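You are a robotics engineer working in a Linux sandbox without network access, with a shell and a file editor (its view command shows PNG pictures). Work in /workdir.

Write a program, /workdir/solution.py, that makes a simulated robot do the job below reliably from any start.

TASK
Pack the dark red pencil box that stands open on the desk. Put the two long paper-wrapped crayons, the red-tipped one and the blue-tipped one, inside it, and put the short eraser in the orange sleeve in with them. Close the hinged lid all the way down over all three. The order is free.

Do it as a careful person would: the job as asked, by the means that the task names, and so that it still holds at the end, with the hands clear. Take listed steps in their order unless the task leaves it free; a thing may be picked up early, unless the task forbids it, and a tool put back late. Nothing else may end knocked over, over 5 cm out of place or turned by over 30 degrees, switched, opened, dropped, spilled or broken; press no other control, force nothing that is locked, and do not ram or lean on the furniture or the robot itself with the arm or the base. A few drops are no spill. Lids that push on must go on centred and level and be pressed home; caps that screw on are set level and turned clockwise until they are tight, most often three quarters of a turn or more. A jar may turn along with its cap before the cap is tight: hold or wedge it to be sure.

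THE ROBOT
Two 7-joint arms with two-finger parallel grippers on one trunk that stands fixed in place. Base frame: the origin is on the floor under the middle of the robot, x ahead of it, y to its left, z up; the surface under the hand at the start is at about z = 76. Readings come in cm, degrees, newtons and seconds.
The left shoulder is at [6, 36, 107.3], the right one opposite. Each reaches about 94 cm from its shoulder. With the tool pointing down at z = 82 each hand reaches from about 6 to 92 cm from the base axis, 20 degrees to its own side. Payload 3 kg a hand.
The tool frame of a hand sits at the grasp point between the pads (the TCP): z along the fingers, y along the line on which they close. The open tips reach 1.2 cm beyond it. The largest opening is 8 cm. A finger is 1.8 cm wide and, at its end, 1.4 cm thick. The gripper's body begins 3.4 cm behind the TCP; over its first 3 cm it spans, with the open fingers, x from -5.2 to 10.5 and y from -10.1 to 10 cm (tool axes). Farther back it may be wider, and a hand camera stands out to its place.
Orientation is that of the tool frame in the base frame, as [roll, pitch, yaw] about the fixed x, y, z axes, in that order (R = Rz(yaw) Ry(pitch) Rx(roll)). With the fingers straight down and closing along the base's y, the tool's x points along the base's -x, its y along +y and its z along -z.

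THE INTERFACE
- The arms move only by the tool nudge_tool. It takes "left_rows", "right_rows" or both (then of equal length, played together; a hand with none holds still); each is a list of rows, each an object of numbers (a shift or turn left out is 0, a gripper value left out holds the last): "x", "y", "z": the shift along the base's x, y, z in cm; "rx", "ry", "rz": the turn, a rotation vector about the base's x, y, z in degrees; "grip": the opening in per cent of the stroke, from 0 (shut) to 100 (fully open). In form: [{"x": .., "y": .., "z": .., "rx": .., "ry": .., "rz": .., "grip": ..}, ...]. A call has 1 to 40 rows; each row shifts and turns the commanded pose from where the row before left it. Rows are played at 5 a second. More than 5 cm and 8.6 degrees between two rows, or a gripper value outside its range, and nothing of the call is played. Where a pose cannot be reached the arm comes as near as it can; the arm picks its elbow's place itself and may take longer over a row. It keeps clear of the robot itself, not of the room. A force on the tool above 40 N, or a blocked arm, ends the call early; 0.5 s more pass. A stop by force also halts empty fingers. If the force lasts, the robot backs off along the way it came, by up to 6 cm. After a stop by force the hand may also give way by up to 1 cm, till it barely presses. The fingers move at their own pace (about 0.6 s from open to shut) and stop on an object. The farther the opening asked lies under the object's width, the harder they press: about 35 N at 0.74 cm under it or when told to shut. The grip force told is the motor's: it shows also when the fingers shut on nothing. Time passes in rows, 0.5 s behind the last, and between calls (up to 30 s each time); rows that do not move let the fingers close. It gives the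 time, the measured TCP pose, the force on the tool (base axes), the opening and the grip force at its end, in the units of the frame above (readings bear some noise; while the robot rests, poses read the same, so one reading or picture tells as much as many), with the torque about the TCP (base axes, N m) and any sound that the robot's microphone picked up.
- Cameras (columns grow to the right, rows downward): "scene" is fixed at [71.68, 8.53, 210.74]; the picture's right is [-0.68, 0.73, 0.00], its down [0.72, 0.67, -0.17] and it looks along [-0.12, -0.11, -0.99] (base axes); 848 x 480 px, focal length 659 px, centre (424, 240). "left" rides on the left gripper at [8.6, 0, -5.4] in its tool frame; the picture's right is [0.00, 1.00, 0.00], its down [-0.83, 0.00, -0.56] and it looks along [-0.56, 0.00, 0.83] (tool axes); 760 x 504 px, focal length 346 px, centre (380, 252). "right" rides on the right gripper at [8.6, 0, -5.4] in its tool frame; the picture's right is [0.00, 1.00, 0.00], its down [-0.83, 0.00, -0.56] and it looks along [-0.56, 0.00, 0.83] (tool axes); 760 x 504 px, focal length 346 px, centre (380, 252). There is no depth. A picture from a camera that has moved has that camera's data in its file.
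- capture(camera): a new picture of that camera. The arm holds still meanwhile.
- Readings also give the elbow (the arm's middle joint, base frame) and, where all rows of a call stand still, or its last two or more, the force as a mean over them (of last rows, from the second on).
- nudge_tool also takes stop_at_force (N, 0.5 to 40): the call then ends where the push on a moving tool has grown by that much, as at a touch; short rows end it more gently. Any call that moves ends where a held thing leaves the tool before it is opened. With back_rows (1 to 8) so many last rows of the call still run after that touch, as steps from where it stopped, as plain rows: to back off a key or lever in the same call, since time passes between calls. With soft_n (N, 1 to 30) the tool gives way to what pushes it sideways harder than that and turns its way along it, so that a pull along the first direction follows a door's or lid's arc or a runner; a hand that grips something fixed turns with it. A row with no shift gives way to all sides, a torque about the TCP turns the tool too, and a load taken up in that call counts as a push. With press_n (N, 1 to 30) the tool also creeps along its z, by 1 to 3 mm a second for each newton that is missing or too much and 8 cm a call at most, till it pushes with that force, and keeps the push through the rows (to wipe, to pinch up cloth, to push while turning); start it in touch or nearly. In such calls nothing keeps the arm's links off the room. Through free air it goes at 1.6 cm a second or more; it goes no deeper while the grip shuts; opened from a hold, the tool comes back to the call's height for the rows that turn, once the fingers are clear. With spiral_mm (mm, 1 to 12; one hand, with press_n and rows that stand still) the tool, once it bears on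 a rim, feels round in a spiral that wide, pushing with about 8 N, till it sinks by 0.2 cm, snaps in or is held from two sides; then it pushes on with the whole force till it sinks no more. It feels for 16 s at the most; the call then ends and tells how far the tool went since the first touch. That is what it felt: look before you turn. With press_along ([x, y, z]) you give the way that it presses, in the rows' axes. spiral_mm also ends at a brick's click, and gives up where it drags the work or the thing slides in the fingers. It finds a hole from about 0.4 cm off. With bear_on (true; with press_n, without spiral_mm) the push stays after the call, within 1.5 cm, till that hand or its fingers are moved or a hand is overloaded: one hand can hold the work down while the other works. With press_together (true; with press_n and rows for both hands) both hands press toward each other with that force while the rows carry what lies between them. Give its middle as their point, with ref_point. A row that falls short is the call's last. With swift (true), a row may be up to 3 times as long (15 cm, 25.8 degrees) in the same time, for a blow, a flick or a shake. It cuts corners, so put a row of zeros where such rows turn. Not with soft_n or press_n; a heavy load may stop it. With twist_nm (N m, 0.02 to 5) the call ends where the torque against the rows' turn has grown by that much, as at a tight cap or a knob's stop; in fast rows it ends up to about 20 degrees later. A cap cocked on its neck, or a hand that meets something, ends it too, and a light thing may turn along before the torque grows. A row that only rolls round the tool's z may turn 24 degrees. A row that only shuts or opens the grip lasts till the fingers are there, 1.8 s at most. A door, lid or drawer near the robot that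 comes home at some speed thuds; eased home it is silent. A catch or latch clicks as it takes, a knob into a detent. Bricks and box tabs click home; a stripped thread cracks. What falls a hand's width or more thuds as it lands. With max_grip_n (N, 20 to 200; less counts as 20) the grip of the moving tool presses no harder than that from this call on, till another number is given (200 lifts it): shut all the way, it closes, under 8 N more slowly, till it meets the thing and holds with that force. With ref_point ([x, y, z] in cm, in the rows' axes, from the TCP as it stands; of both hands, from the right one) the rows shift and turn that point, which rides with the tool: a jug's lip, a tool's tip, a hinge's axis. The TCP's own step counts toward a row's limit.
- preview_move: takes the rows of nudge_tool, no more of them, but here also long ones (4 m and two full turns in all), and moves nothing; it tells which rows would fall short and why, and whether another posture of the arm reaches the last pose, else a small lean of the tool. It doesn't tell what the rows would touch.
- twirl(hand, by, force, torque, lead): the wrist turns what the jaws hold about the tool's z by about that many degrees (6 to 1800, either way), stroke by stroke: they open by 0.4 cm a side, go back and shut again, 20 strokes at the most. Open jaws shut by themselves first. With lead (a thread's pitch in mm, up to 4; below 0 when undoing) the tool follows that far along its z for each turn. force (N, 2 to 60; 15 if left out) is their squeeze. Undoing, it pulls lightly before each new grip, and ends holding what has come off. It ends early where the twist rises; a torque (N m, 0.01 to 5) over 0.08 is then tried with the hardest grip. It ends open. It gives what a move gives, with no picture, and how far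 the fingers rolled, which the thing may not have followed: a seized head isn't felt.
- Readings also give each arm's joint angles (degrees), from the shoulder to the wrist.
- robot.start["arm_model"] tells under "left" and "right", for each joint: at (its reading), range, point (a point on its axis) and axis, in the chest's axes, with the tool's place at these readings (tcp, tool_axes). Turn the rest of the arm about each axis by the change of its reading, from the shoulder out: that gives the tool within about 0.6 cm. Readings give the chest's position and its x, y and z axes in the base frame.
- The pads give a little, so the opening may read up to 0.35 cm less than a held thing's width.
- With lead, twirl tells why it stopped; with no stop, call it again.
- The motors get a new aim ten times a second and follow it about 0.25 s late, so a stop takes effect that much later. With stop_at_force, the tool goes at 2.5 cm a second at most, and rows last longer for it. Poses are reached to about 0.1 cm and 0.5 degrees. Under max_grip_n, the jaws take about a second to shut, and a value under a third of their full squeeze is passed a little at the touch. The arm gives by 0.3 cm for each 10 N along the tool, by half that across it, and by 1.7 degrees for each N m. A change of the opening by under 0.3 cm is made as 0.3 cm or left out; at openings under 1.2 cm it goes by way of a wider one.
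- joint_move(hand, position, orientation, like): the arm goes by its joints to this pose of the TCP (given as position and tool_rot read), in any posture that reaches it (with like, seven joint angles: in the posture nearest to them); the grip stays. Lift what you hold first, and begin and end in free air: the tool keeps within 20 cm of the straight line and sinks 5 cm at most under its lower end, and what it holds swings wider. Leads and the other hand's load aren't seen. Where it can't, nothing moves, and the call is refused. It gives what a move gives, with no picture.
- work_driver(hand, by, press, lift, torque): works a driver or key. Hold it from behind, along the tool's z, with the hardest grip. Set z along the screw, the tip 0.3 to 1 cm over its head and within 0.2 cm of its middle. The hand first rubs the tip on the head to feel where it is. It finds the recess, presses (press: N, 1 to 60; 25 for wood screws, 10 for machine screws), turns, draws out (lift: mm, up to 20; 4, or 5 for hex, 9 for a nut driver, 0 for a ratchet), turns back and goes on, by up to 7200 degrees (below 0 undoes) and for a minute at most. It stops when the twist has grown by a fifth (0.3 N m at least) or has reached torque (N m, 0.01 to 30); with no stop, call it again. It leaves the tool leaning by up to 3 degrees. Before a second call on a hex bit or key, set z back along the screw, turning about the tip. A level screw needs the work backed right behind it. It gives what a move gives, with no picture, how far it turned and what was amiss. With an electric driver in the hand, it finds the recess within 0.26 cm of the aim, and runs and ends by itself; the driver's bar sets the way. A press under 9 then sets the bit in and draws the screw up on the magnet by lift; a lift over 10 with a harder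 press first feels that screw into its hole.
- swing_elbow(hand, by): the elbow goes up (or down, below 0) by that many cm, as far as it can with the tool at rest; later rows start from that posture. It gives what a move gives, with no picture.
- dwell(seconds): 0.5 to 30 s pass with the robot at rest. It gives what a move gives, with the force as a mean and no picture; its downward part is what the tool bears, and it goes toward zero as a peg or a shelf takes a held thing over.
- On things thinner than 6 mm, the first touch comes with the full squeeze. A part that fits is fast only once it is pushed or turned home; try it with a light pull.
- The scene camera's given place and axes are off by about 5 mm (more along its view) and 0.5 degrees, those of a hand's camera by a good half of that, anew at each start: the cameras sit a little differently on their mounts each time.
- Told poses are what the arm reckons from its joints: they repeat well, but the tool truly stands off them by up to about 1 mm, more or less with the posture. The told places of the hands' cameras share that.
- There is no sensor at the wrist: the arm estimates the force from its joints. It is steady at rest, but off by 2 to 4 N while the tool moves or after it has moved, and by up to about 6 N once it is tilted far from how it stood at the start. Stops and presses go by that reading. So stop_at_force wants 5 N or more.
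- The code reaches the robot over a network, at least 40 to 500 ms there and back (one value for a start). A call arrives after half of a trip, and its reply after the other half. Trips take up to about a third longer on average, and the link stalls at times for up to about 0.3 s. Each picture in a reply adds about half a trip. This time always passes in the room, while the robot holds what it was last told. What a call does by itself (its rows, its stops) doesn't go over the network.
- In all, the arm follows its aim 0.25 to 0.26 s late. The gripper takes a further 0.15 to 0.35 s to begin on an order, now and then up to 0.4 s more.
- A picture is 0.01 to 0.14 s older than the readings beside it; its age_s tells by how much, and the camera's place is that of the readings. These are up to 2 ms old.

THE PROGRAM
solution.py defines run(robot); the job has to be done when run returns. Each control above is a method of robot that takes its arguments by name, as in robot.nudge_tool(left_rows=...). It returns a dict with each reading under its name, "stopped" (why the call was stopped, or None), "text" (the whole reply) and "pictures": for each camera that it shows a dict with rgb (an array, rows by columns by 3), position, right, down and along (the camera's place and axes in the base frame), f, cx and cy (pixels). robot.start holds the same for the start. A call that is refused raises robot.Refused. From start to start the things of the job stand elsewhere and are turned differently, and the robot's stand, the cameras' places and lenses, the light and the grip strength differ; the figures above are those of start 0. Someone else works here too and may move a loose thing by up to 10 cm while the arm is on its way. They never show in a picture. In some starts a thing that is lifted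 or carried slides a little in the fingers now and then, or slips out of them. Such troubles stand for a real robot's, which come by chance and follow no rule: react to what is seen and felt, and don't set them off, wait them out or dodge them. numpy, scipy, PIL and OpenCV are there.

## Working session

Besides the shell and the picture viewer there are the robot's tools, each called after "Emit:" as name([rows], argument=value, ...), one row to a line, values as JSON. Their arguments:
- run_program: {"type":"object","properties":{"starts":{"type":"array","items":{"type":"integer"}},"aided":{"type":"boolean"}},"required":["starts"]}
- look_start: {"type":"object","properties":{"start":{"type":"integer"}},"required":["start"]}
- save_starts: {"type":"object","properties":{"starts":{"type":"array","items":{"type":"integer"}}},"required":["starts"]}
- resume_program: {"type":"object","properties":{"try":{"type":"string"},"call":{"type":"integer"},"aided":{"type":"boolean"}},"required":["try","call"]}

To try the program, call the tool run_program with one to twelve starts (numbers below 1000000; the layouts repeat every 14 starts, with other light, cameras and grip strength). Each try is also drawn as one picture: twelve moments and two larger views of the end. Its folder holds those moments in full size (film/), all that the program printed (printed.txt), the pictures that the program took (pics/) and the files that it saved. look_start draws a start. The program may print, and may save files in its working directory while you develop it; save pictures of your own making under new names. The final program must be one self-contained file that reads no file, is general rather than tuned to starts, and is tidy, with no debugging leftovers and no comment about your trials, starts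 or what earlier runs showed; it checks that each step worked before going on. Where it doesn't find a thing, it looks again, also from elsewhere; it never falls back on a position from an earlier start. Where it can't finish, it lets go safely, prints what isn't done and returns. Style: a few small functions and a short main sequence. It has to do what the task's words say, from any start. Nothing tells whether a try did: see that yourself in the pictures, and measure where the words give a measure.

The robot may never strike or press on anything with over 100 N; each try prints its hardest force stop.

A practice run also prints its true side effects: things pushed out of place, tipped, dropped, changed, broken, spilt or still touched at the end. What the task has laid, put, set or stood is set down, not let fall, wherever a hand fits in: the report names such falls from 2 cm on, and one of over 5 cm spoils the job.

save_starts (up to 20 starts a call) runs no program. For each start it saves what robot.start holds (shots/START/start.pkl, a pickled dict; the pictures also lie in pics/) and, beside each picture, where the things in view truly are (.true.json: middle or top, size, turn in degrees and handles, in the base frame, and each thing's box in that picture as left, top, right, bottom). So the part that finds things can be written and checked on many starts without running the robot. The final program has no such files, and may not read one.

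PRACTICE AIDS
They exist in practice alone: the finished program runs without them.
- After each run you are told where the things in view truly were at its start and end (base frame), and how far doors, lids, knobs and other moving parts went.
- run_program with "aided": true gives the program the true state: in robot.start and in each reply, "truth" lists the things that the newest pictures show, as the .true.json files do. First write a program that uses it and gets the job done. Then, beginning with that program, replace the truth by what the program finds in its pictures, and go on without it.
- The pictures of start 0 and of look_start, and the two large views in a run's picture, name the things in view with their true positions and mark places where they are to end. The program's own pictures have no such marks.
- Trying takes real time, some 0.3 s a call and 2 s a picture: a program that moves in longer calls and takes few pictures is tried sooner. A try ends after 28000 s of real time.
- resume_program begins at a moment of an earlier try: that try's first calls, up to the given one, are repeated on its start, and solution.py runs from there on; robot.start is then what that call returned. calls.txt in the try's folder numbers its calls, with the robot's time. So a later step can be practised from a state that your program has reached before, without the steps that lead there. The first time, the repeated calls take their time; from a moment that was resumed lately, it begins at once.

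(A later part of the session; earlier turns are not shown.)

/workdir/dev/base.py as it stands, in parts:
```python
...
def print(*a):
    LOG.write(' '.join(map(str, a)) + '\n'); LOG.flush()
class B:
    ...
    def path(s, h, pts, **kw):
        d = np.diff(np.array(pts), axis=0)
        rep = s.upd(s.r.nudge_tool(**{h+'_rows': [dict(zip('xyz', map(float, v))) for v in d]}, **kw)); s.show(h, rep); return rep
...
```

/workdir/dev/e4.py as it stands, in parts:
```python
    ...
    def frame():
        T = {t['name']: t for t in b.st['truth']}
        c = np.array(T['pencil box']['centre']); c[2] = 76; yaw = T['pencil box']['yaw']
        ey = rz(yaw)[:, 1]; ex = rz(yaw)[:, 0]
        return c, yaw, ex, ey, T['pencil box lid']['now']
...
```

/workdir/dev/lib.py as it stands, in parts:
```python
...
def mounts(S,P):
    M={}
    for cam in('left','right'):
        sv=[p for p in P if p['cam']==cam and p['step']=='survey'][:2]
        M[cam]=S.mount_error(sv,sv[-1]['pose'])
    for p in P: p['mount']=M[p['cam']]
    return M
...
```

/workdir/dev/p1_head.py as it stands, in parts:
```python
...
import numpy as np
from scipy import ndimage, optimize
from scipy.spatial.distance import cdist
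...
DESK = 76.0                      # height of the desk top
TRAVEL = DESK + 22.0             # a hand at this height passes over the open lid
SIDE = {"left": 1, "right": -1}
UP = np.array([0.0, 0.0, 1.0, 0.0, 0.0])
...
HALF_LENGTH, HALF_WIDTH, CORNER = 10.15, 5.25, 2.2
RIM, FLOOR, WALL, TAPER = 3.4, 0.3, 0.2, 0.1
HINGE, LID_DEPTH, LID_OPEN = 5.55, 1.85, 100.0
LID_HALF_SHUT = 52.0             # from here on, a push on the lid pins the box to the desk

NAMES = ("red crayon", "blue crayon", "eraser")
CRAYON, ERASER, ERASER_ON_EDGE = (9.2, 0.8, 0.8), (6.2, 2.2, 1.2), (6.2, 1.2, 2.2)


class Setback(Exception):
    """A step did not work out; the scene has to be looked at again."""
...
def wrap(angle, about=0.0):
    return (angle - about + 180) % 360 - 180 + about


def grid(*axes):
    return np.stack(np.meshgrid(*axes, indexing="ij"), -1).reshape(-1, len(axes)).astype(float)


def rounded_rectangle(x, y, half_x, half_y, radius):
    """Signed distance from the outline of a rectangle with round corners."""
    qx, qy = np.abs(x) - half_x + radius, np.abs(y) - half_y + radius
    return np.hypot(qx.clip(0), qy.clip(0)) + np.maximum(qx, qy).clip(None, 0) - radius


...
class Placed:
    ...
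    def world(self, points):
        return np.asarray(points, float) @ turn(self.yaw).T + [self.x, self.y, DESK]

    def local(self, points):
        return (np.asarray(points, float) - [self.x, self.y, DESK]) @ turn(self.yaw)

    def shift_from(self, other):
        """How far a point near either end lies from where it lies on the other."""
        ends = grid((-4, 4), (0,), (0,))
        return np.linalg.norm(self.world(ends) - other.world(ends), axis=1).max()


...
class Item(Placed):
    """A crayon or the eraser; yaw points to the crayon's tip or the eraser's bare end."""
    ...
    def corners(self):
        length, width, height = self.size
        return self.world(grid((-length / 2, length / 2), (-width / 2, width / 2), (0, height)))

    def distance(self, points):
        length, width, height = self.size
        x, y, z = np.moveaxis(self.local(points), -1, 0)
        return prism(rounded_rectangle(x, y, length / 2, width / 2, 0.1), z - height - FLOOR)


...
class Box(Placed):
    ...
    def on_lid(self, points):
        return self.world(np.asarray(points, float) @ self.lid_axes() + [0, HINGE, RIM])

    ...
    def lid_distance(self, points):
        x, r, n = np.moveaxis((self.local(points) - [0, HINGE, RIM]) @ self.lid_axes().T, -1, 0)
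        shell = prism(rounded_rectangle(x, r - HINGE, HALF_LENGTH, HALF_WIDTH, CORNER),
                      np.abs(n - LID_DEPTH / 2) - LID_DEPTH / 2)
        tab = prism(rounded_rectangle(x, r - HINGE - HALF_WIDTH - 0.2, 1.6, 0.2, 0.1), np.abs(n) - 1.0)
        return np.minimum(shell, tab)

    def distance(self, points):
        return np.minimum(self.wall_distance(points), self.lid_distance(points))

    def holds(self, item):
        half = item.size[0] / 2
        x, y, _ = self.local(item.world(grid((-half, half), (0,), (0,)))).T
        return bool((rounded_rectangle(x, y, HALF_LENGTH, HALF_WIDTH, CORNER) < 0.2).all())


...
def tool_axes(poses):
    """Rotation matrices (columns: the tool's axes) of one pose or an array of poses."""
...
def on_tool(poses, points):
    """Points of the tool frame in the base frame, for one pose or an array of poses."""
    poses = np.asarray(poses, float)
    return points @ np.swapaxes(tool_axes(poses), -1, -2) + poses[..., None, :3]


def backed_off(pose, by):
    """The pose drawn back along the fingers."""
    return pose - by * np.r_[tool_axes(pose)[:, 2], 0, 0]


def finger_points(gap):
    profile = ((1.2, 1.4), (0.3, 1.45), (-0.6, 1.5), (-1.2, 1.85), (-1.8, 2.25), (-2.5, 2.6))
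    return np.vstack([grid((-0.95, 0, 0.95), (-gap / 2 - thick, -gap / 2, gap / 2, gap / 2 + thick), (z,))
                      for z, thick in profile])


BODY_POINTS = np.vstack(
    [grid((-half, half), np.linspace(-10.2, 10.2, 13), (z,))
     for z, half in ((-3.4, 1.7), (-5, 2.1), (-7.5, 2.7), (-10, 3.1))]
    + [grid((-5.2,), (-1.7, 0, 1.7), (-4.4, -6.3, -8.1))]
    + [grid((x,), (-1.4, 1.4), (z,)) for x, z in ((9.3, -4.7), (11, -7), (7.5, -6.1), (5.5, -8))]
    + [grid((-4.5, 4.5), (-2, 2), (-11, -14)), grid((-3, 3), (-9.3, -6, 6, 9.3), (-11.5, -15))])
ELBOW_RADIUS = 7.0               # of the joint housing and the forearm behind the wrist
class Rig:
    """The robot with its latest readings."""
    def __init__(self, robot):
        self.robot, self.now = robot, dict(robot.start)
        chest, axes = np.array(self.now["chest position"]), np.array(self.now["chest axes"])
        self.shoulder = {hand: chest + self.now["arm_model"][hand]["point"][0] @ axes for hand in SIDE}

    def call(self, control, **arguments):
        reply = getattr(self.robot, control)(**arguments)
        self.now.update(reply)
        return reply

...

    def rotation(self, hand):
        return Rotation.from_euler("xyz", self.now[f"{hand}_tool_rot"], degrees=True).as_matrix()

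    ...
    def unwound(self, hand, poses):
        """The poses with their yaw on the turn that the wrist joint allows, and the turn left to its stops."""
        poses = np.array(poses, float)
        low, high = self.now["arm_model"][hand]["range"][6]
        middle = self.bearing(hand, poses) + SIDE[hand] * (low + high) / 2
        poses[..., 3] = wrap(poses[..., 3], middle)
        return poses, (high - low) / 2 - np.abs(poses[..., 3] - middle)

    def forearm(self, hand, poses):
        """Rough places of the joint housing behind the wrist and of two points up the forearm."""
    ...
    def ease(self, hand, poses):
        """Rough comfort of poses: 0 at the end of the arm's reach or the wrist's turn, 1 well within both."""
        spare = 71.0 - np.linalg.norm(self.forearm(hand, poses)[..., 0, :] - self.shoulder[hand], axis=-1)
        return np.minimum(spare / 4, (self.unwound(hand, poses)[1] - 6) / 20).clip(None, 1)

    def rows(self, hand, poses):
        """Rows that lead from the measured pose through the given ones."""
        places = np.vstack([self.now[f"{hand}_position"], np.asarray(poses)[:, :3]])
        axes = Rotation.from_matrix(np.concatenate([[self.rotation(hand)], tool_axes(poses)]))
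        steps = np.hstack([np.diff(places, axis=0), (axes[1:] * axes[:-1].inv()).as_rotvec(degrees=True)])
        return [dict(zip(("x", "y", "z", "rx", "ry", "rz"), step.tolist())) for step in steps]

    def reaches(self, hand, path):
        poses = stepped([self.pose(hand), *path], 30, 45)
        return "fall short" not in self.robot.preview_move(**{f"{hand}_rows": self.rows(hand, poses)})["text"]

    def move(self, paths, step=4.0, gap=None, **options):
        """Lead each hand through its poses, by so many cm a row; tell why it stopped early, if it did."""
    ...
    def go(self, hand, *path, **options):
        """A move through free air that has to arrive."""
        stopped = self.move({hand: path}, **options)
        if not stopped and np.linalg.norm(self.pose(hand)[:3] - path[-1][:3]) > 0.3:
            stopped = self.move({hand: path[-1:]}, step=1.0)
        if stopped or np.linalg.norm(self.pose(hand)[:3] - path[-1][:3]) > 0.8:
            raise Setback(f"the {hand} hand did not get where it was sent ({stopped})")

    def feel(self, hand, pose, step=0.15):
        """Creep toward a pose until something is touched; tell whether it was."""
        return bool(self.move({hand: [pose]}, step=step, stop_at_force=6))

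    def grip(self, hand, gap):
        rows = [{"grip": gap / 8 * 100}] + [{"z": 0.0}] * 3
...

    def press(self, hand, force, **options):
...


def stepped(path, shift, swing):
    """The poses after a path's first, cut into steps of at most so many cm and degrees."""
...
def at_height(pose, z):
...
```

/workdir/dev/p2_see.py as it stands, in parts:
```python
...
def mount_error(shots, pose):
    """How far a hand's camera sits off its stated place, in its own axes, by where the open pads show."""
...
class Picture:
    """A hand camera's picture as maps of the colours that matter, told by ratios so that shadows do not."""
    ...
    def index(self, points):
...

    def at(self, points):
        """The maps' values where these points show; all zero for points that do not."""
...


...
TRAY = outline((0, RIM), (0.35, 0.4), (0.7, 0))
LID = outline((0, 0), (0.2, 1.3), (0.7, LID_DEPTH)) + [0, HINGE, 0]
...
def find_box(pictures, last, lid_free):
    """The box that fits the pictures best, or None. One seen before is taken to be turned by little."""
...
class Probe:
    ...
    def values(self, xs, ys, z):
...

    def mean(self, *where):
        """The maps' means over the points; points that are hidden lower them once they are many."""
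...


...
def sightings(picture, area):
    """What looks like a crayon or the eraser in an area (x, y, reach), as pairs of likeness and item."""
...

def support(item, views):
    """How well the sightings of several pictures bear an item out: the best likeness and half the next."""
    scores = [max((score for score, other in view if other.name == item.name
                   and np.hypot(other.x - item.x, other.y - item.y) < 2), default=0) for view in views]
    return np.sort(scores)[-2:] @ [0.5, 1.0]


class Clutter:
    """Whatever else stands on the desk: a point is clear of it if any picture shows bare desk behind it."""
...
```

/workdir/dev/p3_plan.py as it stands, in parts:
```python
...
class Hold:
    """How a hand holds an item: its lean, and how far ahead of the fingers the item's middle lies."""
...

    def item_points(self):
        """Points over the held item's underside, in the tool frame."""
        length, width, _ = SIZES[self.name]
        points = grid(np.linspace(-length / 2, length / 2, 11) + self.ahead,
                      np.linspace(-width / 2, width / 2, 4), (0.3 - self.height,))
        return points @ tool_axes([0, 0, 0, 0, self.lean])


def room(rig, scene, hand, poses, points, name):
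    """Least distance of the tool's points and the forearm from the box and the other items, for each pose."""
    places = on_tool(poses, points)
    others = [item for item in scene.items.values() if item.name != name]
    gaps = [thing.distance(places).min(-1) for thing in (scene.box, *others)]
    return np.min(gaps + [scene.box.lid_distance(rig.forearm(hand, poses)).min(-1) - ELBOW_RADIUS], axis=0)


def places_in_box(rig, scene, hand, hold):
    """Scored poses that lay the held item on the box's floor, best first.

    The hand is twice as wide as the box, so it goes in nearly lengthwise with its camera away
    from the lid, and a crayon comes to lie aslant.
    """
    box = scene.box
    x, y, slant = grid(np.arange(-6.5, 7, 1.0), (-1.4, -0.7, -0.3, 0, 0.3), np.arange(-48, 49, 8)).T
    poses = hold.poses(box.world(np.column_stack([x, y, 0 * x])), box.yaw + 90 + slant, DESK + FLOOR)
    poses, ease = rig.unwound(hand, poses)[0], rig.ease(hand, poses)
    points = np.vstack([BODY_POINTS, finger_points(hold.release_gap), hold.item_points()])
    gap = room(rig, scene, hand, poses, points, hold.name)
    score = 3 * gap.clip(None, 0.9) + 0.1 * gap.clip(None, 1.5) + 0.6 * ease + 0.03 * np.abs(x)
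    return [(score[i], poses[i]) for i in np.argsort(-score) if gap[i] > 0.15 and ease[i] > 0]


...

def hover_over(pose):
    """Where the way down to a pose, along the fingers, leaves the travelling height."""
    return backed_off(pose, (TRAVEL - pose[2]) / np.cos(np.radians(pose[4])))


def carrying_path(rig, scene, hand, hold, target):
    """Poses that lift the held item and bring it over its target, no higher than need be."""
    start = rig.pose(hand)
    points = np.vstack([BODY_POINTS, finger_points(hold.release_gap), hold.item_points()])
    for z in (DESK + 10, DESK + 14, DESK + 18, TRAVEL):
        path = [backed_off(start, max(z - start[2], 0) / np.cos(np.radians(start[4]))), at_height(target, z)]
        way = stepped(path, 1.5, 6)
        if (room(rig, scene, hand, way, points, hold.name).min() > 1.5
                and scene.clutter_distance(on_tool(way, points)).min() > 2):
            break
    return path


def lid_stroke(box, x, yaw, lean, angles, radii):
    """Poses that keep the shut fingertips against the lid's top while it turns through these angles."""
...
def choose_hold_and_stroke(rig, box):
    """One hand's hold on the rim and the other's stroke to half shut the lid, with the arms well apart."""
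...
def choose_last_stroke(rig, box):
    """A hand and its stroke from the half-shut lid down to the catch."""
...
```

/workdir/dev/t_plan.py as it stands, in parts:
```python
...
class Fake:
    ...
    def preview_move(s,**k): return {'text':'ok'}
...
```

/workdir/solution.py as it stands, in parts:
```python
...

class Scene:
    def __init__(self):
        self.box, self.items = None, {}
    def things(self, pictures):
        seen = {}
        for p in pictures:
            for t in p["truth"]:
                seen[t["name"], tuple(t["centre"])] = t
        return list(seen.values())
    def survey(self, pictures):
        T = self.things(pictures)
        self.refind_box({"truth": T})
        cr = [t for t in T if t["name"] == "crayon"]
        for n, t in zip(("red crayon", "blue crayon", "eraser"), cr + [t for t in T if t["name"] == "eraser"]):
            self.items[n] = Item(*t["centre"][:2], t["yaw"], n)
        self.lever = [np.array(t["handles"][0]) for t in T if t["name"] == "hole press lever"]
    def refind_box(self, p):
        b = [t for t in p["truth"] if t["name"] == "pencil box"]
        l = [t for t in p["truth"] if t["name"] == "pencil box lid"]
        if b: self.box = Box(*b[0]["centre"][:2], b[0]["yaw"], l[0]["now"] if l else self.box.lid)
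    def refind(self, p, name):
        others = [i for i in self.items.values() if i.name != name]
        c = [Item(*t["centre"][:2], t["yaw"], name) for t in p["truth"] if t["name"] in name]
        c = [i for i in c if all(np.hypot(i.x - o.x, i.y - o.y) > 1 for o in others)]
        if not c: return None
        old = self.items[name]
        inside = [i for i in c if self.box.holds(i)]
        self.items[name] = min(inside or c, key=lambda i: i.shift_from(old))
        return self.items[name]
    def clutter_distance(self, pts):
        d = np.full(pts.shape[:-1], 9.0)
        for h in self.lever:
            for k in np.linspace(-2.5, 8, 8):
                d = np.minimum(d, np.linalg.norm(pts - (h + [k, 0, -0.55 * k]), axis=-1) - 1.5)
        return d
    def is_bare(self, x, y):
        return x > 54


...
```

View /workdir/pics/sheet.png

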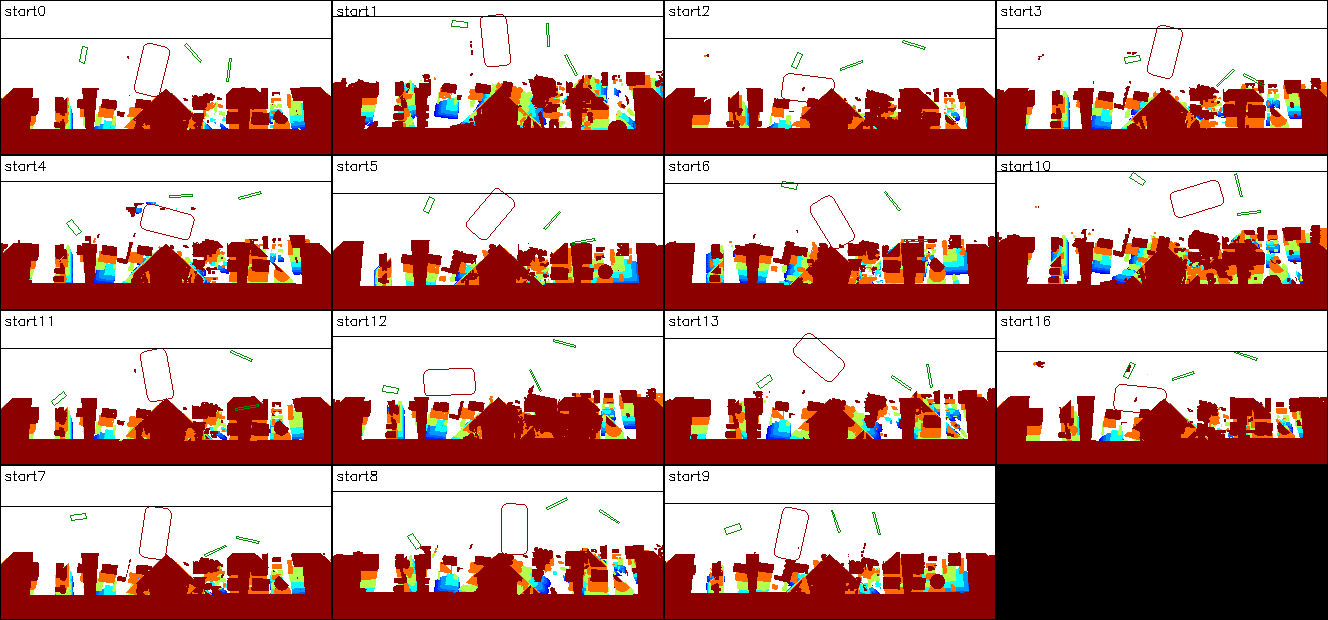

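```bash
cd /workdir; cp dev/p3_plan.py /tmp/p3_old.py; cp dev/p4_act.py /tmp/p4_old.py; python3 - <<'E'
s=open('dev/p1_head.py').read()
s=s.replace("from scipy import ndimage, optimize","from scipy import ndimage")
s=s.replace('''NAMES = ("red crayon", "blue crayon", "eraser")
CRAYON, ERASER, ERASER_ON_EDGE = (9.2, 0.8, 0.8), (6.2, 2.2, 1.2), (6.2, 1.2, 2.2)
''','''CRAYON, ERASER, ERASER_ON_EDGE = (9.2, 0.8, 0.8), (6.2, 2.2, 1.2), (6.2, 1.2, 2.2)
SIZES = {"red crayon": CRAYON, "blue crayon": CRAYON, "eraser": ERASER}
''')
s=s.replace('''        """How far a point near either end lies from where it lies on the other."""
        ends = grid((-4, 4), (0,), (0,))
        return np.linalg.norm(self.world(ends) - other.world(ends), axis=1).max()
''','''        """How far the ends lie from those of the other, whichever way round they are taken."""
        ends = grid((-4, 4), (0,), (0,))
        return min(np.linalg.norm(self.world(ends) - other.world(way * ends), axis=1).max() for way in (1, -1))
''')
s=s.replace('''        half = item.size[0] / 2
        x, y, _ = self.local(item.world(grid((-half, half), (0,), (0,)))).T
        return bool((rounded_rectangle(x, y, HALF_LENGTH, HALF_WIDTH, CORNER) < 0.2).all())
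''','''        """Whether the item lies within the rim; a crayon's tip does not count, as it may not show on the floor."""
        half = item.size[0] / 2
        x, y, _ = self.local(item.world(grid((-half, min(half, 3.4)), (0,), (0,)))).T
        return bool((rounded_rectangle(x, y, HALF_LENGTH, HALF_WIDTH, CORNER) < 0.1).all())
''')
s=s.replace('''        self.robot, self.now = robot, dict(robot.start)
''','''        self.robot, self.now, self.mounts = robot, dict(robot.start), {}
''')
s=s.replace('''    def rotation(self, hand):''','''    def holds_something(self, hand):
        return self.gap(hand) > 0.3 and self.now[f"{hand}_gripper_force"] > 5

    def rotation(self, hand):''')
s=s.replace('''        """Rough comfort of poses: 0 at the end of the arm's reach or the wrist's turn, 1 well within both."""
        spare = 71.0 - np.linalg.norm(self.forearm(hand, poses)[..., 0, :] - self.shoulder[hand], axis=-1)
        return np.minimum(spare / 4, (self.unwound(hand, poses)[1] - 6) / 20).clip(None, 1)
''','''        """Rough comfort of poses, up to 1; it is 0 at the end of the reach or the wrist's turn and by the other arm."""
        spare = 71.0 - np.linalg.norm(self.forearm(hand, poses)[..., 0, :] - self.shoulder[hand], axis=-1)
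        across = SIDE[hand] * np.asarray(poses)[..., 1] + 28
        return np.min([spare / 4, (self.unwound(hand, poses)[1] - 6) / 20, across / 4], axis=0).clip(None, 1)
''')
open('dev/p1_head.py','w').write(s)

s=open('dev/p2_see.py').read()
s=s.replace('''def support(item, views):''','''def refind(picture, item):
    """The item as a close picture shows it, or None; a sighting where it is expected counts for more."""
    found = [(score + 0.25 * (seen.shift_from(item) < 1.6), seen)
             for score, seen in sightings(picture, (item.x, item.y, 13)) if seen.name == item.name]
    score, seen = max(found, key=lambda sighting: sighting[0], default=(0, None))
    return seen if score > 0.65 else None


def support(item, views):''')
s+='''

class Scene:
    """What is known of the desk and of how far the job has got."""

    def __init__(self):
        self.box, self.clutter, self.items = None, None, {}
        self.packed, self.latched, self.grasps_tried = set(), False, []

    def left_out(self):
        return [name for name in SIZES if name not in self.packed]

    def find_items(self, pictures):
        """Take each item's best borne-out sighting. One that was laid in the box stays packed unless seen outside."""
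        views = [sightings(picture, (60, picture.position[1], 42)) for picture in pictures]
        ranked = sorted((support(item, views), score, astuple(item)) for view in views for score, item in view)
        self.items = {}
        for backing, _, fields in ranked:
            item = Item(*fields)
            if backing > (0.5 if item.name in self.packed and self.box.holds(item) else 0.85):
                self.items[item.name] = item
        inside = {name for name, item in self.items.items() if self.box.holds(item)}
        self.packed = (self.packed - set(self.items)) | inside
        known = [self.box.world(TRAY), self.box.on_lid(LID), *(item.corners() for item in self.items.values())]
        self.clutter = Clutter(pictures, known)

    def check_box(self, picture):
        seen = find_box([picture], self.box, lid_free=False)
        if seen is None or seen.shift_from(self.box) > 0.9:
            self.box = seen or self.box
            raise Setback("the box is no longer where it was")
'''
open('dev/p2_see.py','w').write(s)

s=open('dev/p3_plan.py').read()
a=s.index('def room('); b=s.index('def hover_over(')
s=s[:a]+'''def box_room(rig, box, hand, poses, points):
    """Least distance of the tool's points and the forearm from the box, for each pose."""
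    return np.minimum(box.distance(on_tool(poses, points)).min(-1),
                      box.lid_distance(rig.forearm(hand, poses)).min(-1) - ELBOW_RADIUS)


def item_room(scene, name, poses, points):
    """Least distance of the tool's points from the items other than the named one, for each pose."""
    places = on_tool(poses, points)
    gaps = [item.distance(places).min(-1) for item in scene.items.values() if item.name != name]
    return np.min([np.full(len(poses), 9.0), *gaps], axis=0)


def places_in_box(rig, scene, hand, hold):
    """Scored poses that lay the held item on the box's floor, best first.

    The hand is twice as wide as the box, so it goes in nearly lengthwise with its camera away
    from the lid, and a crayon comes to lie aslant.
    """
    box = scene.box
    x, y, slant = grid(np.arange(-6.5, 7, 1.0), (-1.4, -0.7, -0.3, 0, 0.3), np.arange(-48, 49, 8)).T
    poses = hold.poses(box.world(np.column_stack([x, y, 0 * x])), box.yaw + 90 + slant, DESK + FLOOR)
    poses, ease = rig.unwound(hand, poses)[0], rig.ease(hand, poses)
    gap, apart = box_room(rig, box, hand, poses, hold.points()), item_room(scene, hold.name, poses, hold.points())
    score = 3 * gap.clip(None, 0.9) + 2 * apart.clip(None, 0.6) + 0.6 * ease + 0.03 * np.abs(x)
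    return [(score[i], poses[i]) for i in np.argsort(-score) if gap[i] > 0.15 and ease[i] > 0]


def places_on_desk(rig, scene, hand, hold):
    """Scored poses that lay the held item on bare desk where both hands get at it, best first."""
    x, y, yaws = grid(scene.clutter.desk_edge + np.arange(7, 23, 3), np.arange(-24, 25, 3), np.arange(0, 360, 45)).T
    poses = hold.poses(np.column_stack([x, y]), yaws, DESK)
    poses, ease = rig.unwound(hand, poses)[0], np.min([rig.ease(either, poses) for either in SIDE], axis=0)
    gaps = [box_room(rig, scene.box, hand, poses + height * UP, hold.points()) for height in (0, 8)]
    gap = np.min([*gaps, item_room(scene, hold.name, poses, hold.points()),
                  scene.clutter.distance(on_tool(poses, hold.points())).min(-1) + 1], axis=0)
    score = 0.3 * gap.clip(None, 4) + ease - 0.03 * np.abs(poses[:, 1])
    return [(score[i], poses[i]) for i in np.argsort(-score) if gap[i] > 1.5 and ease[i] > 0]


def opening(name, skew):
    """Finger gap for coming down over an item that lies askew between the fingers."""
    return (SIZES[name][1] + 1.9 * np.sin(np.radians(abs(skew)))) / np.cos(np.radians(skew)) + 1.8


def grasp_score(rig, scene, hand, name, pose, gap):
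    """How freely a hand comes down to a pose along its fingers; None where it cannot."""
    way = np.array([backed_off(pose, by) for by in (0, 2.5, 5, 8, 11, 14, 17)])
    ease, fingers = rig.ease(hand, way).min(), finger_points(gap)
    if ease <= 0:
        return None
    free = box_room(rig, scene.box, hand, way, np.vstack([BODY_POINTS, fingers])).min()
    if free <= 0.1:
        return None
    apart = min(item_room(scene, name, way[:1], fingers)[0], scene.clutter.distance(on_tool(way[0], fingers)).min())
    overhead = scene.clutter.distance(on_tool(way[:4], BODY_POINTS)).min(-1).clip(-6, 2).mean()
    tried = sum(np.hypot(*(pose - old)[:2]) < 1 and abs(wrap(2 * (pose - old)[3])) < 40 for old in scene.grasps_tried)
    return 2.5 * (min(free, 1.2) + min(apart, 1.0)) + 0.3 * (min(free, 3) + overhead) + 0.6 * ease - 1.5 * tried


def grasps(rig, scene, item):
    """Scored ways (score, hand, hold, pose, finger gap) to take an item."""
    found = []
    for hand, lean, share, flip, skew in product(
            SIDE, (0, 12, 22), (0, 0.15, 0.3, 0.45, 0.7), (0, 180), (0, -15, 15, -30, 30)):
        hold, gap = Hold(item.name, lean, share * item.size[0] / 2), opening(item.name, skew)
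        pose = hold.poses(np.array([[item.x, item.y]]), np.array([item.yaw + flip]), DESK)[0]
        pose = rig.unwound(hand, pose + [0, 0, 0, skew, 0])[0]
        score = grasp_score(rig, scene, hand, item.name, pose, gap)
        if score is not None:
            awkward = 0.015 * lean + 0.02 * abs(skew) + 0.3 * share + 1.5 * share ** 2 - 0.01 * SIDE[hand] * item.y
            found.append((score - awkward, hand, hold, pose, gap))
    return found


def choose_grasp(rig, scene, item):
    """The best grasp after which the item can be laid in the box or, failing that, where it is easier to get at."""
    options = grasps(rig, scene, item)
    for places in (places_in_box, places_on_desk):
        targets = {key: places(rig, scene, *key)[:1] for key in {option[1:3] for option in options}}
        ranked = [(score + targets[hand, hold][0][0], hand, hold, pose, gap)
                  for score, hand, hold, pose, gap in options if targets[hand, hold]]
        for _, hand, hold, pose, gap in sorted(ranked, key=lambda option: -option[0])[:12]:
            target, hover = targets[hand, hold][0][1], hover_over(pose)
            if rig.reaches(hand, [hover, pose, hover, at_height(target, TRAVEL), target]):
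                return hand, hold, pose, gap
    raise Setback(f"no hand gets at the {item.name}")


def choose_place(rig, scene, hand, hold, places):
    for _, pose in places(rig, scene, hand, hold)[:15]:
        if rig.reaches(hand, [at_height(pose, DESK + 10), pose]):
            return pose
    raise Setback(f"the {hand} hand finds no place for the {hold.name}")


'''+s[b:]
s=s.replace('''    def item_points(self):
        """Points over the held item's underside, in the tool frame."""
        length, width, _ = SIZES[self.name]
        points = grid(np.linspace(-length / 2, length / 2, 11) + self.ahead,
                      np.linspace(-width / 2, width / 2, 4), (0.3 - self.height,))
        return points @ tool_axes([0, 0, 0, 0, self.lean])
''','''    def points(self):
        """Points over the hand and the held item's underside, in the tool frame."""
        length, width, _ = SIZES[self.name]
        underside = grid(np.linspace(-length / 2, length / 2, 11) + self.ahead,
                         np.linspace(-width / 2, width / 2, 4), (0.3 - self.height,))
        return np.vstack([BODY_POINTS, finger_points(self.release_gap), underside @ tool_axes([0, 0, 0, 0, self.lean])])
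''')
s=s.replace('''    points = np.vstack([BODY_POINTS, finger_points(hold.release_gap), hold.item_points()])
    for z in''','''    for z in''')
s=s.replace('''        if (room(rig, scene, hand, way, points, hold.name).min() > 1.5
                and scene.clutter_distance(on_tool(way, points)).min() > 2):
''','''        if (box_room(rig, scene.box, hand, way, hold.points()).min() > 1.5
                and scene.clutter.distance(on_tool(way, hold.points())).min() > 0):
''')
open('dev/p3_plan.py','w').write(s)
E
cat > dev/p4_act.py <<'E'
# ---------------------------------------------------------------- the job

PARKING = (60, 52)
LOOKOUTS = ((67, 32), (57, 16), PARKING)
FURTHER_LOOKOUTS = ((50, 36), (50, 16), (68, 16), (70, 46), PARKING)


def lookout(hand, x, y):
    """A pose high over the hand's own side of the desk, with the camera looking down."""
    return np.array([x, SIDE[hand] * y, DESK + 34, 0.0, -20.0])


def look(rig, hand):
    shot = rig.call("capture", camera=hand)["pictures"][hand]
    return Picture(shot, rig.mounts[hand], rig.pose(hand), rig.gap(hand))


def withdraw(rig):
    """Park both hands, the higher one first; whatever one still holds is first lowered and let go."""
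    for hand in sorted(SIDE, key=lambda hand: -rig.pose(hand)[2]):
        if rig.holds_something(hand):
            rig.feel(hand, at_height(rig.pose(hand), DESK + 1.4), step=0.3)
            rig.grip(hand, rig.gap(hand) + 1)
        pose = rig.pose(hand)
        if pose[2] < TRAVEL - 1:
            rig.move({hand: [hover_over(pose) if pose[4] > 0 else at_height(pose, TRAVEL)]}, step=2.5)
        if np.abs(rig.pose(hand) - lookout(hand, *PARKING)).max() > 2:
            rig.move({hand: [lookout(hand, *PARKING)]}, gap=8)


def look_round(rig, places):
    """Pictures by both hands from these lookouts, which also tell how the cameras sit on their mounts."""
    taken = {hand: [] for hand in SIDE}
    for x, y in places:
        rig.move({hand: [lookout(hand, x, y)] for hand in SIDE}, gap=8)
        for hand in SIDE:
            taken[hand].append((rig.call("capture", camera=hand)["pictures"][hand], rig.pose(hand)))
    for hand in SIDE:
        rig.mounts[hand] = mount_error([shot for shot, _ in taken[hand]], rig.pose(hand))
    return [Picture(shot, rig.mounts[hand], pose, 8) for hand in SIDE for shot, pose in taken[hand]]


def look_into_box(rig, box):
    hand = "left" if box.y > 0 else "right"
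    rig.move({hand: [np.array([min(box.x + 6, 70), box.y, TRAVEL + 3, 0, -20])]})
    picture = look(rig, hand)
    withdraw(rig)
    return picture


def survey(rig, scene):
    """Find the box and, while it is open, the items; look from further places if any of them is missing."""
    pictures = []
    for places in (LOOKOUTS, FURTHER_LOOKOUTS):
        pictures += look_round(rig, places)
        box = find_box(pictures, scene.box, lid_free=True)
        if box is None:
            continue
        scene.box = box
        if box.lid < LID_OPEN - 20 and not scene.left_out():
            return
        pictures.append(look_into_box(rig, box))
        scene.find_items(pictures)
        if set(scene.left_out()) <= set(scene.items):
            return
    if box is None:
        raise Setback("the box is not to be seen")


def check_held(rig, hand, name):
    if not rig.holds_something(hand) or rig.gap(hand) > SIZES[name][1] + 0.3:
        raise Setback(f"the {name} is not between the fingers")


def pick(rig, scene, item):
    """Come down on an item, correcting the aim by close looks, and grip it."""
    hand, hold, pose, gap = choose_grasp(rig, scene, item)
    scene.grasps_tried.append(pose)
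    rig.go(hand, hover_over(pose), gap=gap)
    for by in (12, 4, 1.5):
        rig.go(hand, backed_off(pose, by), step=0.5, stop_at_force=8)
        seen = refind(look(rig, hand), item) or item
        if seen.shift_from(item) > 1.6:
            raise Setback(f"the {item.name} is no longer where it was")
        pose = pose + [seen.x - item.x, seen.y - item.y, 0, wrap(2 * (seen.yaw - item.yaw)) / 2, 0]
        item = seen
    rig.go(hand, backed_off(pose, 1.3))
    if rig.feel(hand, backed_off(pose, -0.7), step=0.12) and rig.pose(hand)[2] > pose[2] + 0.35:
        raise Setback(f"the fingers met something beside the {item.name}")
    rig.move({hand: [rig.pose(hand) + 0.15 * UP]})
    rig.grip(hand, 0)
    check_held(rig, hand, item.name)
    return hand, hold


def carry(rig, scene, hand, hold, places):
    """Bring the held item over the best of these places, and tell the pose that sets it down there."""
    target = choose_place(rig, scene, hand, hold, places)
    for pose in carrying_path(rig, scene, hand, hold, target):
        rig.go(hand, pose, step=3)
    return target


def set_down(rig, hand, hold, target):
    check_held(rig, hand, hold.name)
    if rig.feel(hand, target + 1.7 * UP, step=0.4):
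        raise Setback(f"the {hold.name} did not go down freely")
    rig.feel(hand, target)
    rig.grip(hand, hold.release_gap)
    rig.go(hand, target + 8 * UP, step=1.5)


def pack(rig, scene, item):
    """Lay an item in the box or, if that does not work out, on the desk for another go."""
    hand, hold = pick(rig, scene, item)
    try:
        target = carry(rig, scene, hand, hold, places_in_box)
        for height in (8, 4.5):
            rig.go(hand, target + height * UP, step=0.5, stop_at_force=8)
            scene.check_box(look(rig, hand))
        set_down(rig, hand, hold, target)
        scene.packed.add(item.name)
    except Setback:
        if rig.holds_something(hand):
            set_down(rig, hand, hold, carry(rig, scene, hand, hold, places_on_desk))
        raise


def half_shut(rig, scene):
    """Push the lid over while the other hand holds the box down, which else would slide away."""
    holder, pose, pusher, poses = choose_hold_and_stroke(rig, scene.box)
    ends = {holder: at_height(pose, TRAVEL), pusher: at_height(poses[0], TRAVEL)}
    rig.move({hand: [np.r_[rig.pose(hand)[:3], end[3:]]] for hand, end in ends.items()})
    rig.go(holder, ends[holder])
    scene.check_box(look(rig, holder))
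    try:
        rig.go(holder, pose + 1.5 * UP, step=0.5, gap=0, stop_at_force=8)
        if not rig.feel(holder, pose - 0.7 * UP):
            raise Setback("the fingers did not find the rim")
        rig.press(holder, 8, bear_on=True)
        rig.go(pusher, ends[pusher], gap=0)
        rig.go(pusher, poses[0], step=0.5, stop_at_force=8)
        rig.move({pusher: poses[1:]}, step=0.6, stop_at_force=15)
    finally:
        rig.move({pusher: [at_height(rig.pose(pusher), max(TRAVEL, rig.pose(pusher)[2]))]}, step=2.5)
        rig.move({pusher: [lookout(pusher, *PARKING)]}, gap=8)
        rig.move({holder: [at_height(rig.pose(holder), TRAVEL)]}, step=2)


def lid_height(rig, hand, shut):
    """How far above its shut height a light touch finds the lid."""
    rig.go(hand, shut + 2 * UP, step=1)
    if not rig.feel(hand, shut - 0.7 * UP):
        raise Setback("the fingers did not find the lid")
    return rig.pose(hand)[2] - shut[2]


def press_shut(rig, scene):
    """Ease the half-shut lid down and press it until the catch takes."""
    hand, poses = choose_last_stroke(rig, scene.box)
    rig.go(hand, at_height(poses[0], TRAVEL))
    scene.check_box(look(rig, hand))
    rig.go(hand, poses[0], step=0.5, gap=0, stop_at_force=8)
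    rig.move({hand: poses[1:]}, step=0.5, stop_at_force=12)
    shut = lid_stroke(scene.box, 0, poses[0][3], 0, [0], [9.5])[0]
    if lid_height(rig, hand, shut) > 1.0:
        raise Setback("something keeps the lid from closing")
    clicked = any("click" in rig.press(hand, force).get("heard", "") for force in (8, 15, 22, 30))
    scene.latched = lid_height(rig, hand, shut) < (0.2 if clicked else 0.0)


def next_step(rig, scene, count):
    """Pack an item that is still out, the crayons first unless they keep failing; then shut the lid."""
    in_sight = [name for name in scene.left_out() if name in scene.items]
    if in_sight:
        pack(rig, scene, scene.items[in_sight[count // 6 % len(in_sight)]])
    elif scene.left_out():
        raise Setback(f"not to be seen: {', '.join(scene.left_out())}")
    elif scene.box.lid > LID_HALF_SHUT + 13:
        half_shut(rig, scene)
    else:
        press_shut(rig, scene)


def run(robot):
    rig, scene = Rig(robot), Scene()
    for count in range(18):
        try:
            survey(rig, scene)
            if scene.latched and scene.box.lid < 8:
                print("Done: both crayons and the eraser are in the box, and its lid is shut.")
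                return
            next_step(rig, scene, count)
        except (Setback, robot.Refused) as trouble:
            print(f"Setback: {trouble}")
        withdraw(rig)
    undone = [f"the {name} is not in the box" for name in scene.left_out()]
    print("Not done: " + "; ".join(undone + ["the lid is not known to be shut"]) + ".")
E
cat > dev/p9_log.py <<'E'


# ---- development wrapper
import pickle as _pickle, time as _time, traceback as _tb
_LOG = open("log.txt", "w")
_PICS = []
_STEP = []
def _log(*a):
    _LOG.write(" ".join(map(str, a)) + "\n"); _LOG.flush()
def _truth(reply):
    out = []
    for t in reply.get("truth") or []:
        if t["name"] in ("crayon", "eraser", "pencil box"): out.append(f"{t['name'][:3]}{t['centre']}{t['yaw']:.0f}/{t.get('tilt')}".replace(" ", ""))
        if t["name"] == "pencil box lid": out.append(f"lid{t['now']}")
    return " ".join(out)
def _show(v):
    if isinstance(v, np.ndarray): return str(np.round(v if v.ndim == 1 else v[0], 1).tolist())
    if isinstance(v, Item): return f"{v.name[:3]}({v.x:.1f},{v.y:.1f},{wrap(v.yaw):.0f}{',edge' if v.size == ERASER_ON_EDGE else ''})"
    if isinstance(v, Box): return f"box({v.x:.1f},{v.y:.1f},{wrap(v.yaw):.0f},lid {v.lid:.0f})"
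    if isinstance(v, Hold): return f"hold({v.lean},{v.ahead:.1f})"
    if isinstance(v, float): return f"{v:.2f}"
    return str(getattr(v, "__name__", v))
_call = Rig.call
def _logged(self, control, **kw):
    reply = _call(self, control, **kw)
    hands = [h for h in SIDE if f"{h}_rows" in kw] or ([kw["camera"]] if kw.get("camera") in SIDE else [])
    opts = {k: v for k, v in kw.items() if "rows" not in k}
    if control == "capture":
        h = kw["camera"]
        _PICS.append(dict(reply["pictures"][h], cam=h, truth=reply.get("truth"), gap=self.gap(h), pose=self.pose(h), mount=self.mounts.get(h), time=self.now["time"], step=_STEP[-1] if _STEP else ""))
        if "survey" not in _STEP: _log("   picture", len(_PICS) - 1, _truth(reply))
    elif "survey" not in _STEP or reply["stopped"]:
        _log(f"{reply.get('time')}", *[f"{h[0]} {np.round(self.pose(h), 2).tolist()} F{self.now[h + '_contact_force']} g{self.gap(h)}" for h in hands], opts or "", ("STOP " + reply["stopped"][:70]) if reply["stopped"] else "", reply.get("heard", ""))
    return reply
Rig.call = _logged
_reaches = Rig.reaches
def _reaches_logged(self, hand, path):
    ok = _reaches(self, hand, path)
    if not ok: _log("   preview refuses", hand, np.round(path[-1], 1).tolist(), self.robot.preview_move(**{f"{hand}_rows": self.rows(hand, stepped([self.pose(hand), *path], 30, 45))})["text"][:160])
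    return ok
Rig.reaches = _reaches_logged
def _wrap(name, quiet):
    f = globals()[name]
    def g(*a, **k):
        _STEP.append(name); t = _time.process_time(); n = len(_PICS)
        if not quiet and name != "survey": _log("==", name, *[_show(x) for x in a if isinstance(x, (str, Hold, Item))])
        try:
            r = f(*a, **k)
        except Exception as e:
            _log("!!", name, repr(e)); raise
        finally:
            _STEP.pop()
        if name == "survey":
            s = a[1]; _log("== survey", f"pics {n}-{len(_PICS) - 1}", _show(s.box), *map(_show, s.items.values()), "packed", sorted(x[:3] for x in s.packed), f"edge {s.clutter.desk_edge} {_time.process_time() - t:.1f}s")
        elif quiet and "survey" not in _STEP:
            _log("  ", name, *[_show(v) for v in (r if isinstance(r, tuple) else (r,))], f"{_time.process_time() - t:.1f}s")
        return r
    globals()[name] = g
for _n in ("survey", "pick", "carry", "set_down", "half_shut", "press_shut"): _wrap(_n, False)
for _n in ("choose_grasp", "choose_place", "choose_hold_and_stroke", "choose_last_stroke", "refind", "find_box", "lid_height"): _wrap(_n, True)
_run = run
def run(robot):
    try:
        _run(robot)
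    except Exception:
        _log(_tb.format_exc()); print("CRASH", _tb.format_exc()[-120:])
    finally:
        _pickle.dump(_PICS, open("shots.pkl", "wb"))
E
cat > dev/mk.sh <<'E'
#!/bin/sh
cd /workdir/dev
if [ "$1" = final ]; then cat p1_head.py p2_see.py p3_plan.py p4_act.py > ../solution.py; else cat p1_head.py p2_see.py p3_plan.py p4_act.py p9_log.py > ../solution.py; fi
python3 -m py_compile ../solution.py && wc -l ../solution.py
E
chmod +x dev/mk.sh; tail -c 200 dev/p2_see.py | od -c | tail -3; printf '\n\n' >> dev/p2_see.py; dev/mk.sh; python3 -m pyflakes solution.py 2>&1 | head; df -h /workdir | tail -1; du -sh runs; cat dev/t_plan.py | head -30
```

```text
0000260   o       l   o   n   g   e   r       w   h   e   r   e       i
0000300   t       w   a   s   "   )  \n
0000310
1068 ../solution.py
python3.13: No module named pyflakes
/dev/vda        252G  2.5G   79G   4% /
1014M	runs
import sys,pickle,json,time
sys.path.insert(0,'/workdir')
src=''.join(open(f'/workdir/dev/{n}.py').read() for n in ('p1_head','p2_truth','p3_plan','p4_act'))
exec(src)
class Fake:
    def __init__(s,st): s.start=st
    def preview_move(s,**k): return {'text':'ok'}
np.set_printoptions(precision=1,suppress=True)
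for i in range(14):
    st=pickle.load(open(f'/workdir/shots/{i}/start.pkl','rb'))
    rig=Rig(Fake(st)); sc=Scene()
    sc.survey([{'truth':json.load(open(f'/workdir/shots/{i}/pics/000_scene.true.json'))['things']}])
    print('START',i,sc.box)
    for n in SIZES:
        t=time.time()
        hand,hold,pose,gap,places=choose_grasp(rig,sc,sc.items[n])
        pts=np.vstack([BODY_POINTS,finger_points(gap)])
        way=np.array([backed_off(pose,b) for b in range(0,18,2)])
        tg=places(rig,sc,hand,hold)[0][1]
        pp=np.vstack([BODY_POINTS,finger_points(hold.release_gap),hold.item_points()])
        mid=tg[:3]+hold.ahead*heading(tg[3])
        print('  ',n[:4],hand,hold.lean,hold.ahead,'skew %.0f'%wrap(2*(pose[3]-sc.items[n].yaw)),'free %.1f %.1f'%(room(rig,sc,hand,way,pts,n).min(),sc.clutter_distance(on_tool(way,pts)).min()),places.__name__[7:],sc.box.local(mid)[:2],'%.0f'%wrap(tg[3]-sc.box.yaw-90),'gap %.2f ease %.1f'%(room(rig,sc,hand,tg[None],pp,n)[0],rig.ease(hand,tg)),'%.1fs'%(time.time()-t))
        sc.items[n]=Item(mid[0],mid[1],tg[3],n)
    t=time.time()
    h,pose,p,poses=choose_hold_and_stroke(rig,sc.box)
    a,ra=arm_spheres(rig,h,pose[None]); b,rb=arm_spheres(rig,p,poses)
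    print('   hold',h,sc.box.local(pose[:3]),pose[3:],'push',sc.box.local(poses[0][:3]),poses[0][3:],'apart %.1f'%(cdist(a,b)-ra[:,None]-rb).min(),'%.1fs'%(time.time()-t))
```

Emit:
run_program(starts=[5,1], aided=true)

```text
start 5: the program ran to its end; ended at 375 s after 170 calls; force stops 0; side effects: none; picture: runs/010_start5/film.png
truly, at the start (base frame, cm): crayon middle [68.4, 34.2, 76.4], turned -78.0 degrees; pencil box middle [57.2, -3.1, 77.7], turned -40.0 degrees; crayon middle [59.9, 21.7, 76.4], turned -43.0 degrees; eraser middle [53.5, -27.6, 76.6], turned 155.0 degrees; pencil box lid middle [62.2, 2.9, 84.7], turned to 100.0 degrees (shut 0.0, open 100.0); ink pad middle [84.0, 28.0, 76.8], turned -90.0 degrees; rubber stamp middle [80.0, 39.0, 77.4], turned -90.0 degrees; chipboard scrap middle [79.0, -25.1, 76.1], turned -65.0 degrees; chipboard scrap middle [85.1, 18.9, 76.1], turned -105.0 degrees; rubber stamp middle [85.5, 39.0, 77.4], turned -85.0 degrees; hole press lever middle [81.6, -46.0, 89.5], turned to -0.0 degrees (shut 0.0, open 30.0); chipboard scrap middle [78.2, -38.0, 76.1], turned -20.0 degrees; middle desk drawer middle [68.1, -5.0, 65.3], slid to 0.0 (shut 0.0, open 32.0); chipboard scrap middle [91.6, 20.3, 76.1], turned -40.0 degrees; wooden plaque middle [81.5, 51.0, 76.6], turned -87.0 degrees; self-adhesive rose middle [87.0, -33.0, 76.6], turned -16.0 degrees
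truly, at the end (base frame, cm): pencil box middle [57.3, -3.2, 77.7], turned -40.0 degrees; pencil box lid middle [57.3, -3.2, 80.6], turned to -0.0 degrees (shut 0.0, open 100.0); hole press lever middle [81.6, -46.0, 89.5], turned to -0.0 degrees (shut 0.0, open 30.0); embosser crank middle [79.3, -74.0, 87.2], turned to 0.0 degrees (shut 0.0, open 720.0); hole press pin middle [86.5, -46.0, 83.0], slid to -0.0 (shut 0.0, open 2.2); wooden plaque middle [81.5, 51.0, 76.6], turned -87.0 degrees; rubber stamp middle [80.0, 39.0, 77.4], turned -90.0 degrees; sanding block middle [81.0, 65.0, 77.5], turned 0.0 degrees; chipboard scrap middle [78.2, -38.0, 76.1], turned -20.0 degrees; hole press middle [85.2, -46.0, 81.0], turned -90.0 degrees; rubber stamp middle [85.5, 39.0, 77.4], turned -85.0 degrees; embosser bed middle [87.5, -67.8, 79.8], slid to 0.0 (shut 0.0, open 12.0)
truly, parts that move: pencil box lid turns from 0 (shut) to 100 (open) degrees: 100 at the start, -0 to 100 on the way, -0 at the end; hole press lever turns from 0 (shut) to 30 (open) degrees: -0 at the start, -0 to -0 on the way, -0 at the end; middle desk drawer slides from 0 (shut) to 320 (open) mm: 0 at the start, 0 to 0 on the way, 0 at the end; hole press pin slides from 0 (shut) to 22 (open) mm: -0 at the start, -0 to -0 on the way, -0 at the end; embosser crank turns from 0 (shut) to 720 (open) degrees: 0 at the start, 0 to 0 on the way, 0 at the end; embosser bed slides from 0 (shut) to 120 (open) mm: 0 at the start, 0 to 0 on the way, 0 at the end; embosser roller turns from 0 (shut) to 360 (open) degrees: -0 at the start, -0 to -0 on the way, -0 at the end; left desk drawer slides from 0 (shut) to 320 (open) mm: 0 at the start, 0 to 0 on the way, 0 at the end
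Done: both crayons and the eraser are in the box, and its lid is shut.

start 1: the program ran to its end; ended at 553 s after 334 calls; force stops 0; side effects: none; picture: runs/010_start1/film.png
truly, at the start (base frame, cm): crayon middle [59.8, 29.5, 76.4], turned 29.0 degrees; pencil box middle [50.0, -1.0, 77.7], turned 7.0 degrees; crayon middle [47.6, 20.0, 76.4], turned -178.0 degrees; eraser middle [43.2, -15.1, 76.6], turned 85.0 degrees; pencil box lid middle [49.1, 6.7, 84.7], turned to 100.0 degrees (shut 0.0, open 100.0); hole press lever middle [71.6, -36.0, 89.5], turned to -0.0 degrees (shut 0.0, open 30.0); chipboard scrap middle [69.0, -15.1, 76.1], turned -65.0 degrees; chipboard scrap middle [68.2, -28.0, 76.1], turned -20.0 degrees; hole press pin middle [76.5, -36.0, 83.0], slid to -0.0 (shut 0.0, open 2.2); self-adhesive rose middle [77.0, -23.0, 76.6], turned -16.0 degrees; self-adhesive rose middle [79.0, -18.5, 76.6], turned -53.0 degrees; waxed backing card middle [78.0, -20.8, 76.0], turned -98.0 degrees; hole press middle [75.2, -36.0, 81.0], turned -90.0 degrees; ink pad middle [74.0, 38.0, 76.8], turned -90.0 degrees
truly, at the end (base frame, cm): pencil box middle [50.0, -0.8, 77.7], turned 8.0 degrees; pencil box lid middle [50.0, -0.8, 80.6], turned to -0.0 degrees (shut 0.0, open 100.0); embosser crank middle [69.3, -64.0, 87.2], turned to 0.0 degrees (shut 0.0, open 720.0); hole press lever middle [71.6, -36.0, 89.5], turned to -0.0 degrees (shut 0.0, open 30.0); rubber stamp middle [70.0, 49.0, 77.4], turned -90.0 degrees; embosser roller middle [77.5, -64.0, 82.0], turned to -0.0 degrees (shut 0.0, open 360.0); embosser bed middle [77.5, -57.8, 79.8], slid to 0.0 (shut 0.0, open 12.0); hole press pin middle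 [76.5, -36.0, 83.0], slid to -0.0 (shut 0.0, open 2.2); rubber stamp middle [75.5, 49.0, 77.4], turned -85.0 degrees; wooden plaque middle [71.5, 61.0, 76.6], turned -87.0 degrees; embossing press middle [77.5, -64.0, 81.1], turned -90.0 degrees; ink pad middle [74.0, 38.0, 76.8], turned -90.0 degrees; hole press middle [75.2, -36.0, 81.0], turned -90.0 degrees; chipboard scrap middle [68.2, -28.0, 76.1], turned -20.0 degrees; paint palette middle [86.0, 52.0, 76.5], turned -90.0 degrees; chipboard scrap middle [75.1, 28.9, 76.1], turned -105.0 degrees
truly, parts that move: pencil box lid turns from 0 (shut) to 100 (open) degrees: 100 at the start, -0 to 100 on the way, -0 at the end; hole press lever turns from 0 (shut) to 30 (open) degrees: -0 at the start, -0 to -0 on the way, -0 at the end; hole press pin slides from 0 (shut) to 22 (open) mm: -0 at the start, -0 to -0 on the way, -0 at the end; embosser roller turns from 0 (shut) to 360 (open) degrees: -0 at the start, -0 to -0 on the way, -0 at the end; embosser bed slides from 0 (shut) to 120 (open) mm: 0 at the start, 0 to 0 on the way, 0 at the end; embosser crank turns from 0 (shut) to 720 (open) degrees: 0 at the start, 0 to 0 on the way, 0 at the end; middle desk drawer slides from 0 (shut) to 320 (open) mm: 0 at the start, 0 to 0 on the way, 0 at the end; left desk drawer slides from 0 (shut) to 320 (open) mm: 0 at the start, 0 to 0 on the way, 0 at the end
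Setback: the box is no longer where it was
Setback: the box is no longer where it was
Setback: the box is no longer where it was
Setback: the box is no longer where it was
Setback: the box is no longer where it was
Setback: the box is no longer where it was
Setback: the box is no longer where it was
Setback: the box is no longer where it was
Setback: the box is no longer where it was
Setback: the box is no longer where it was
Setback: the box is no longer where it was
Setback: the box is no longer where it was
Setback: the box is no longer where it was
Not done: the lid is not known to be shut.
```

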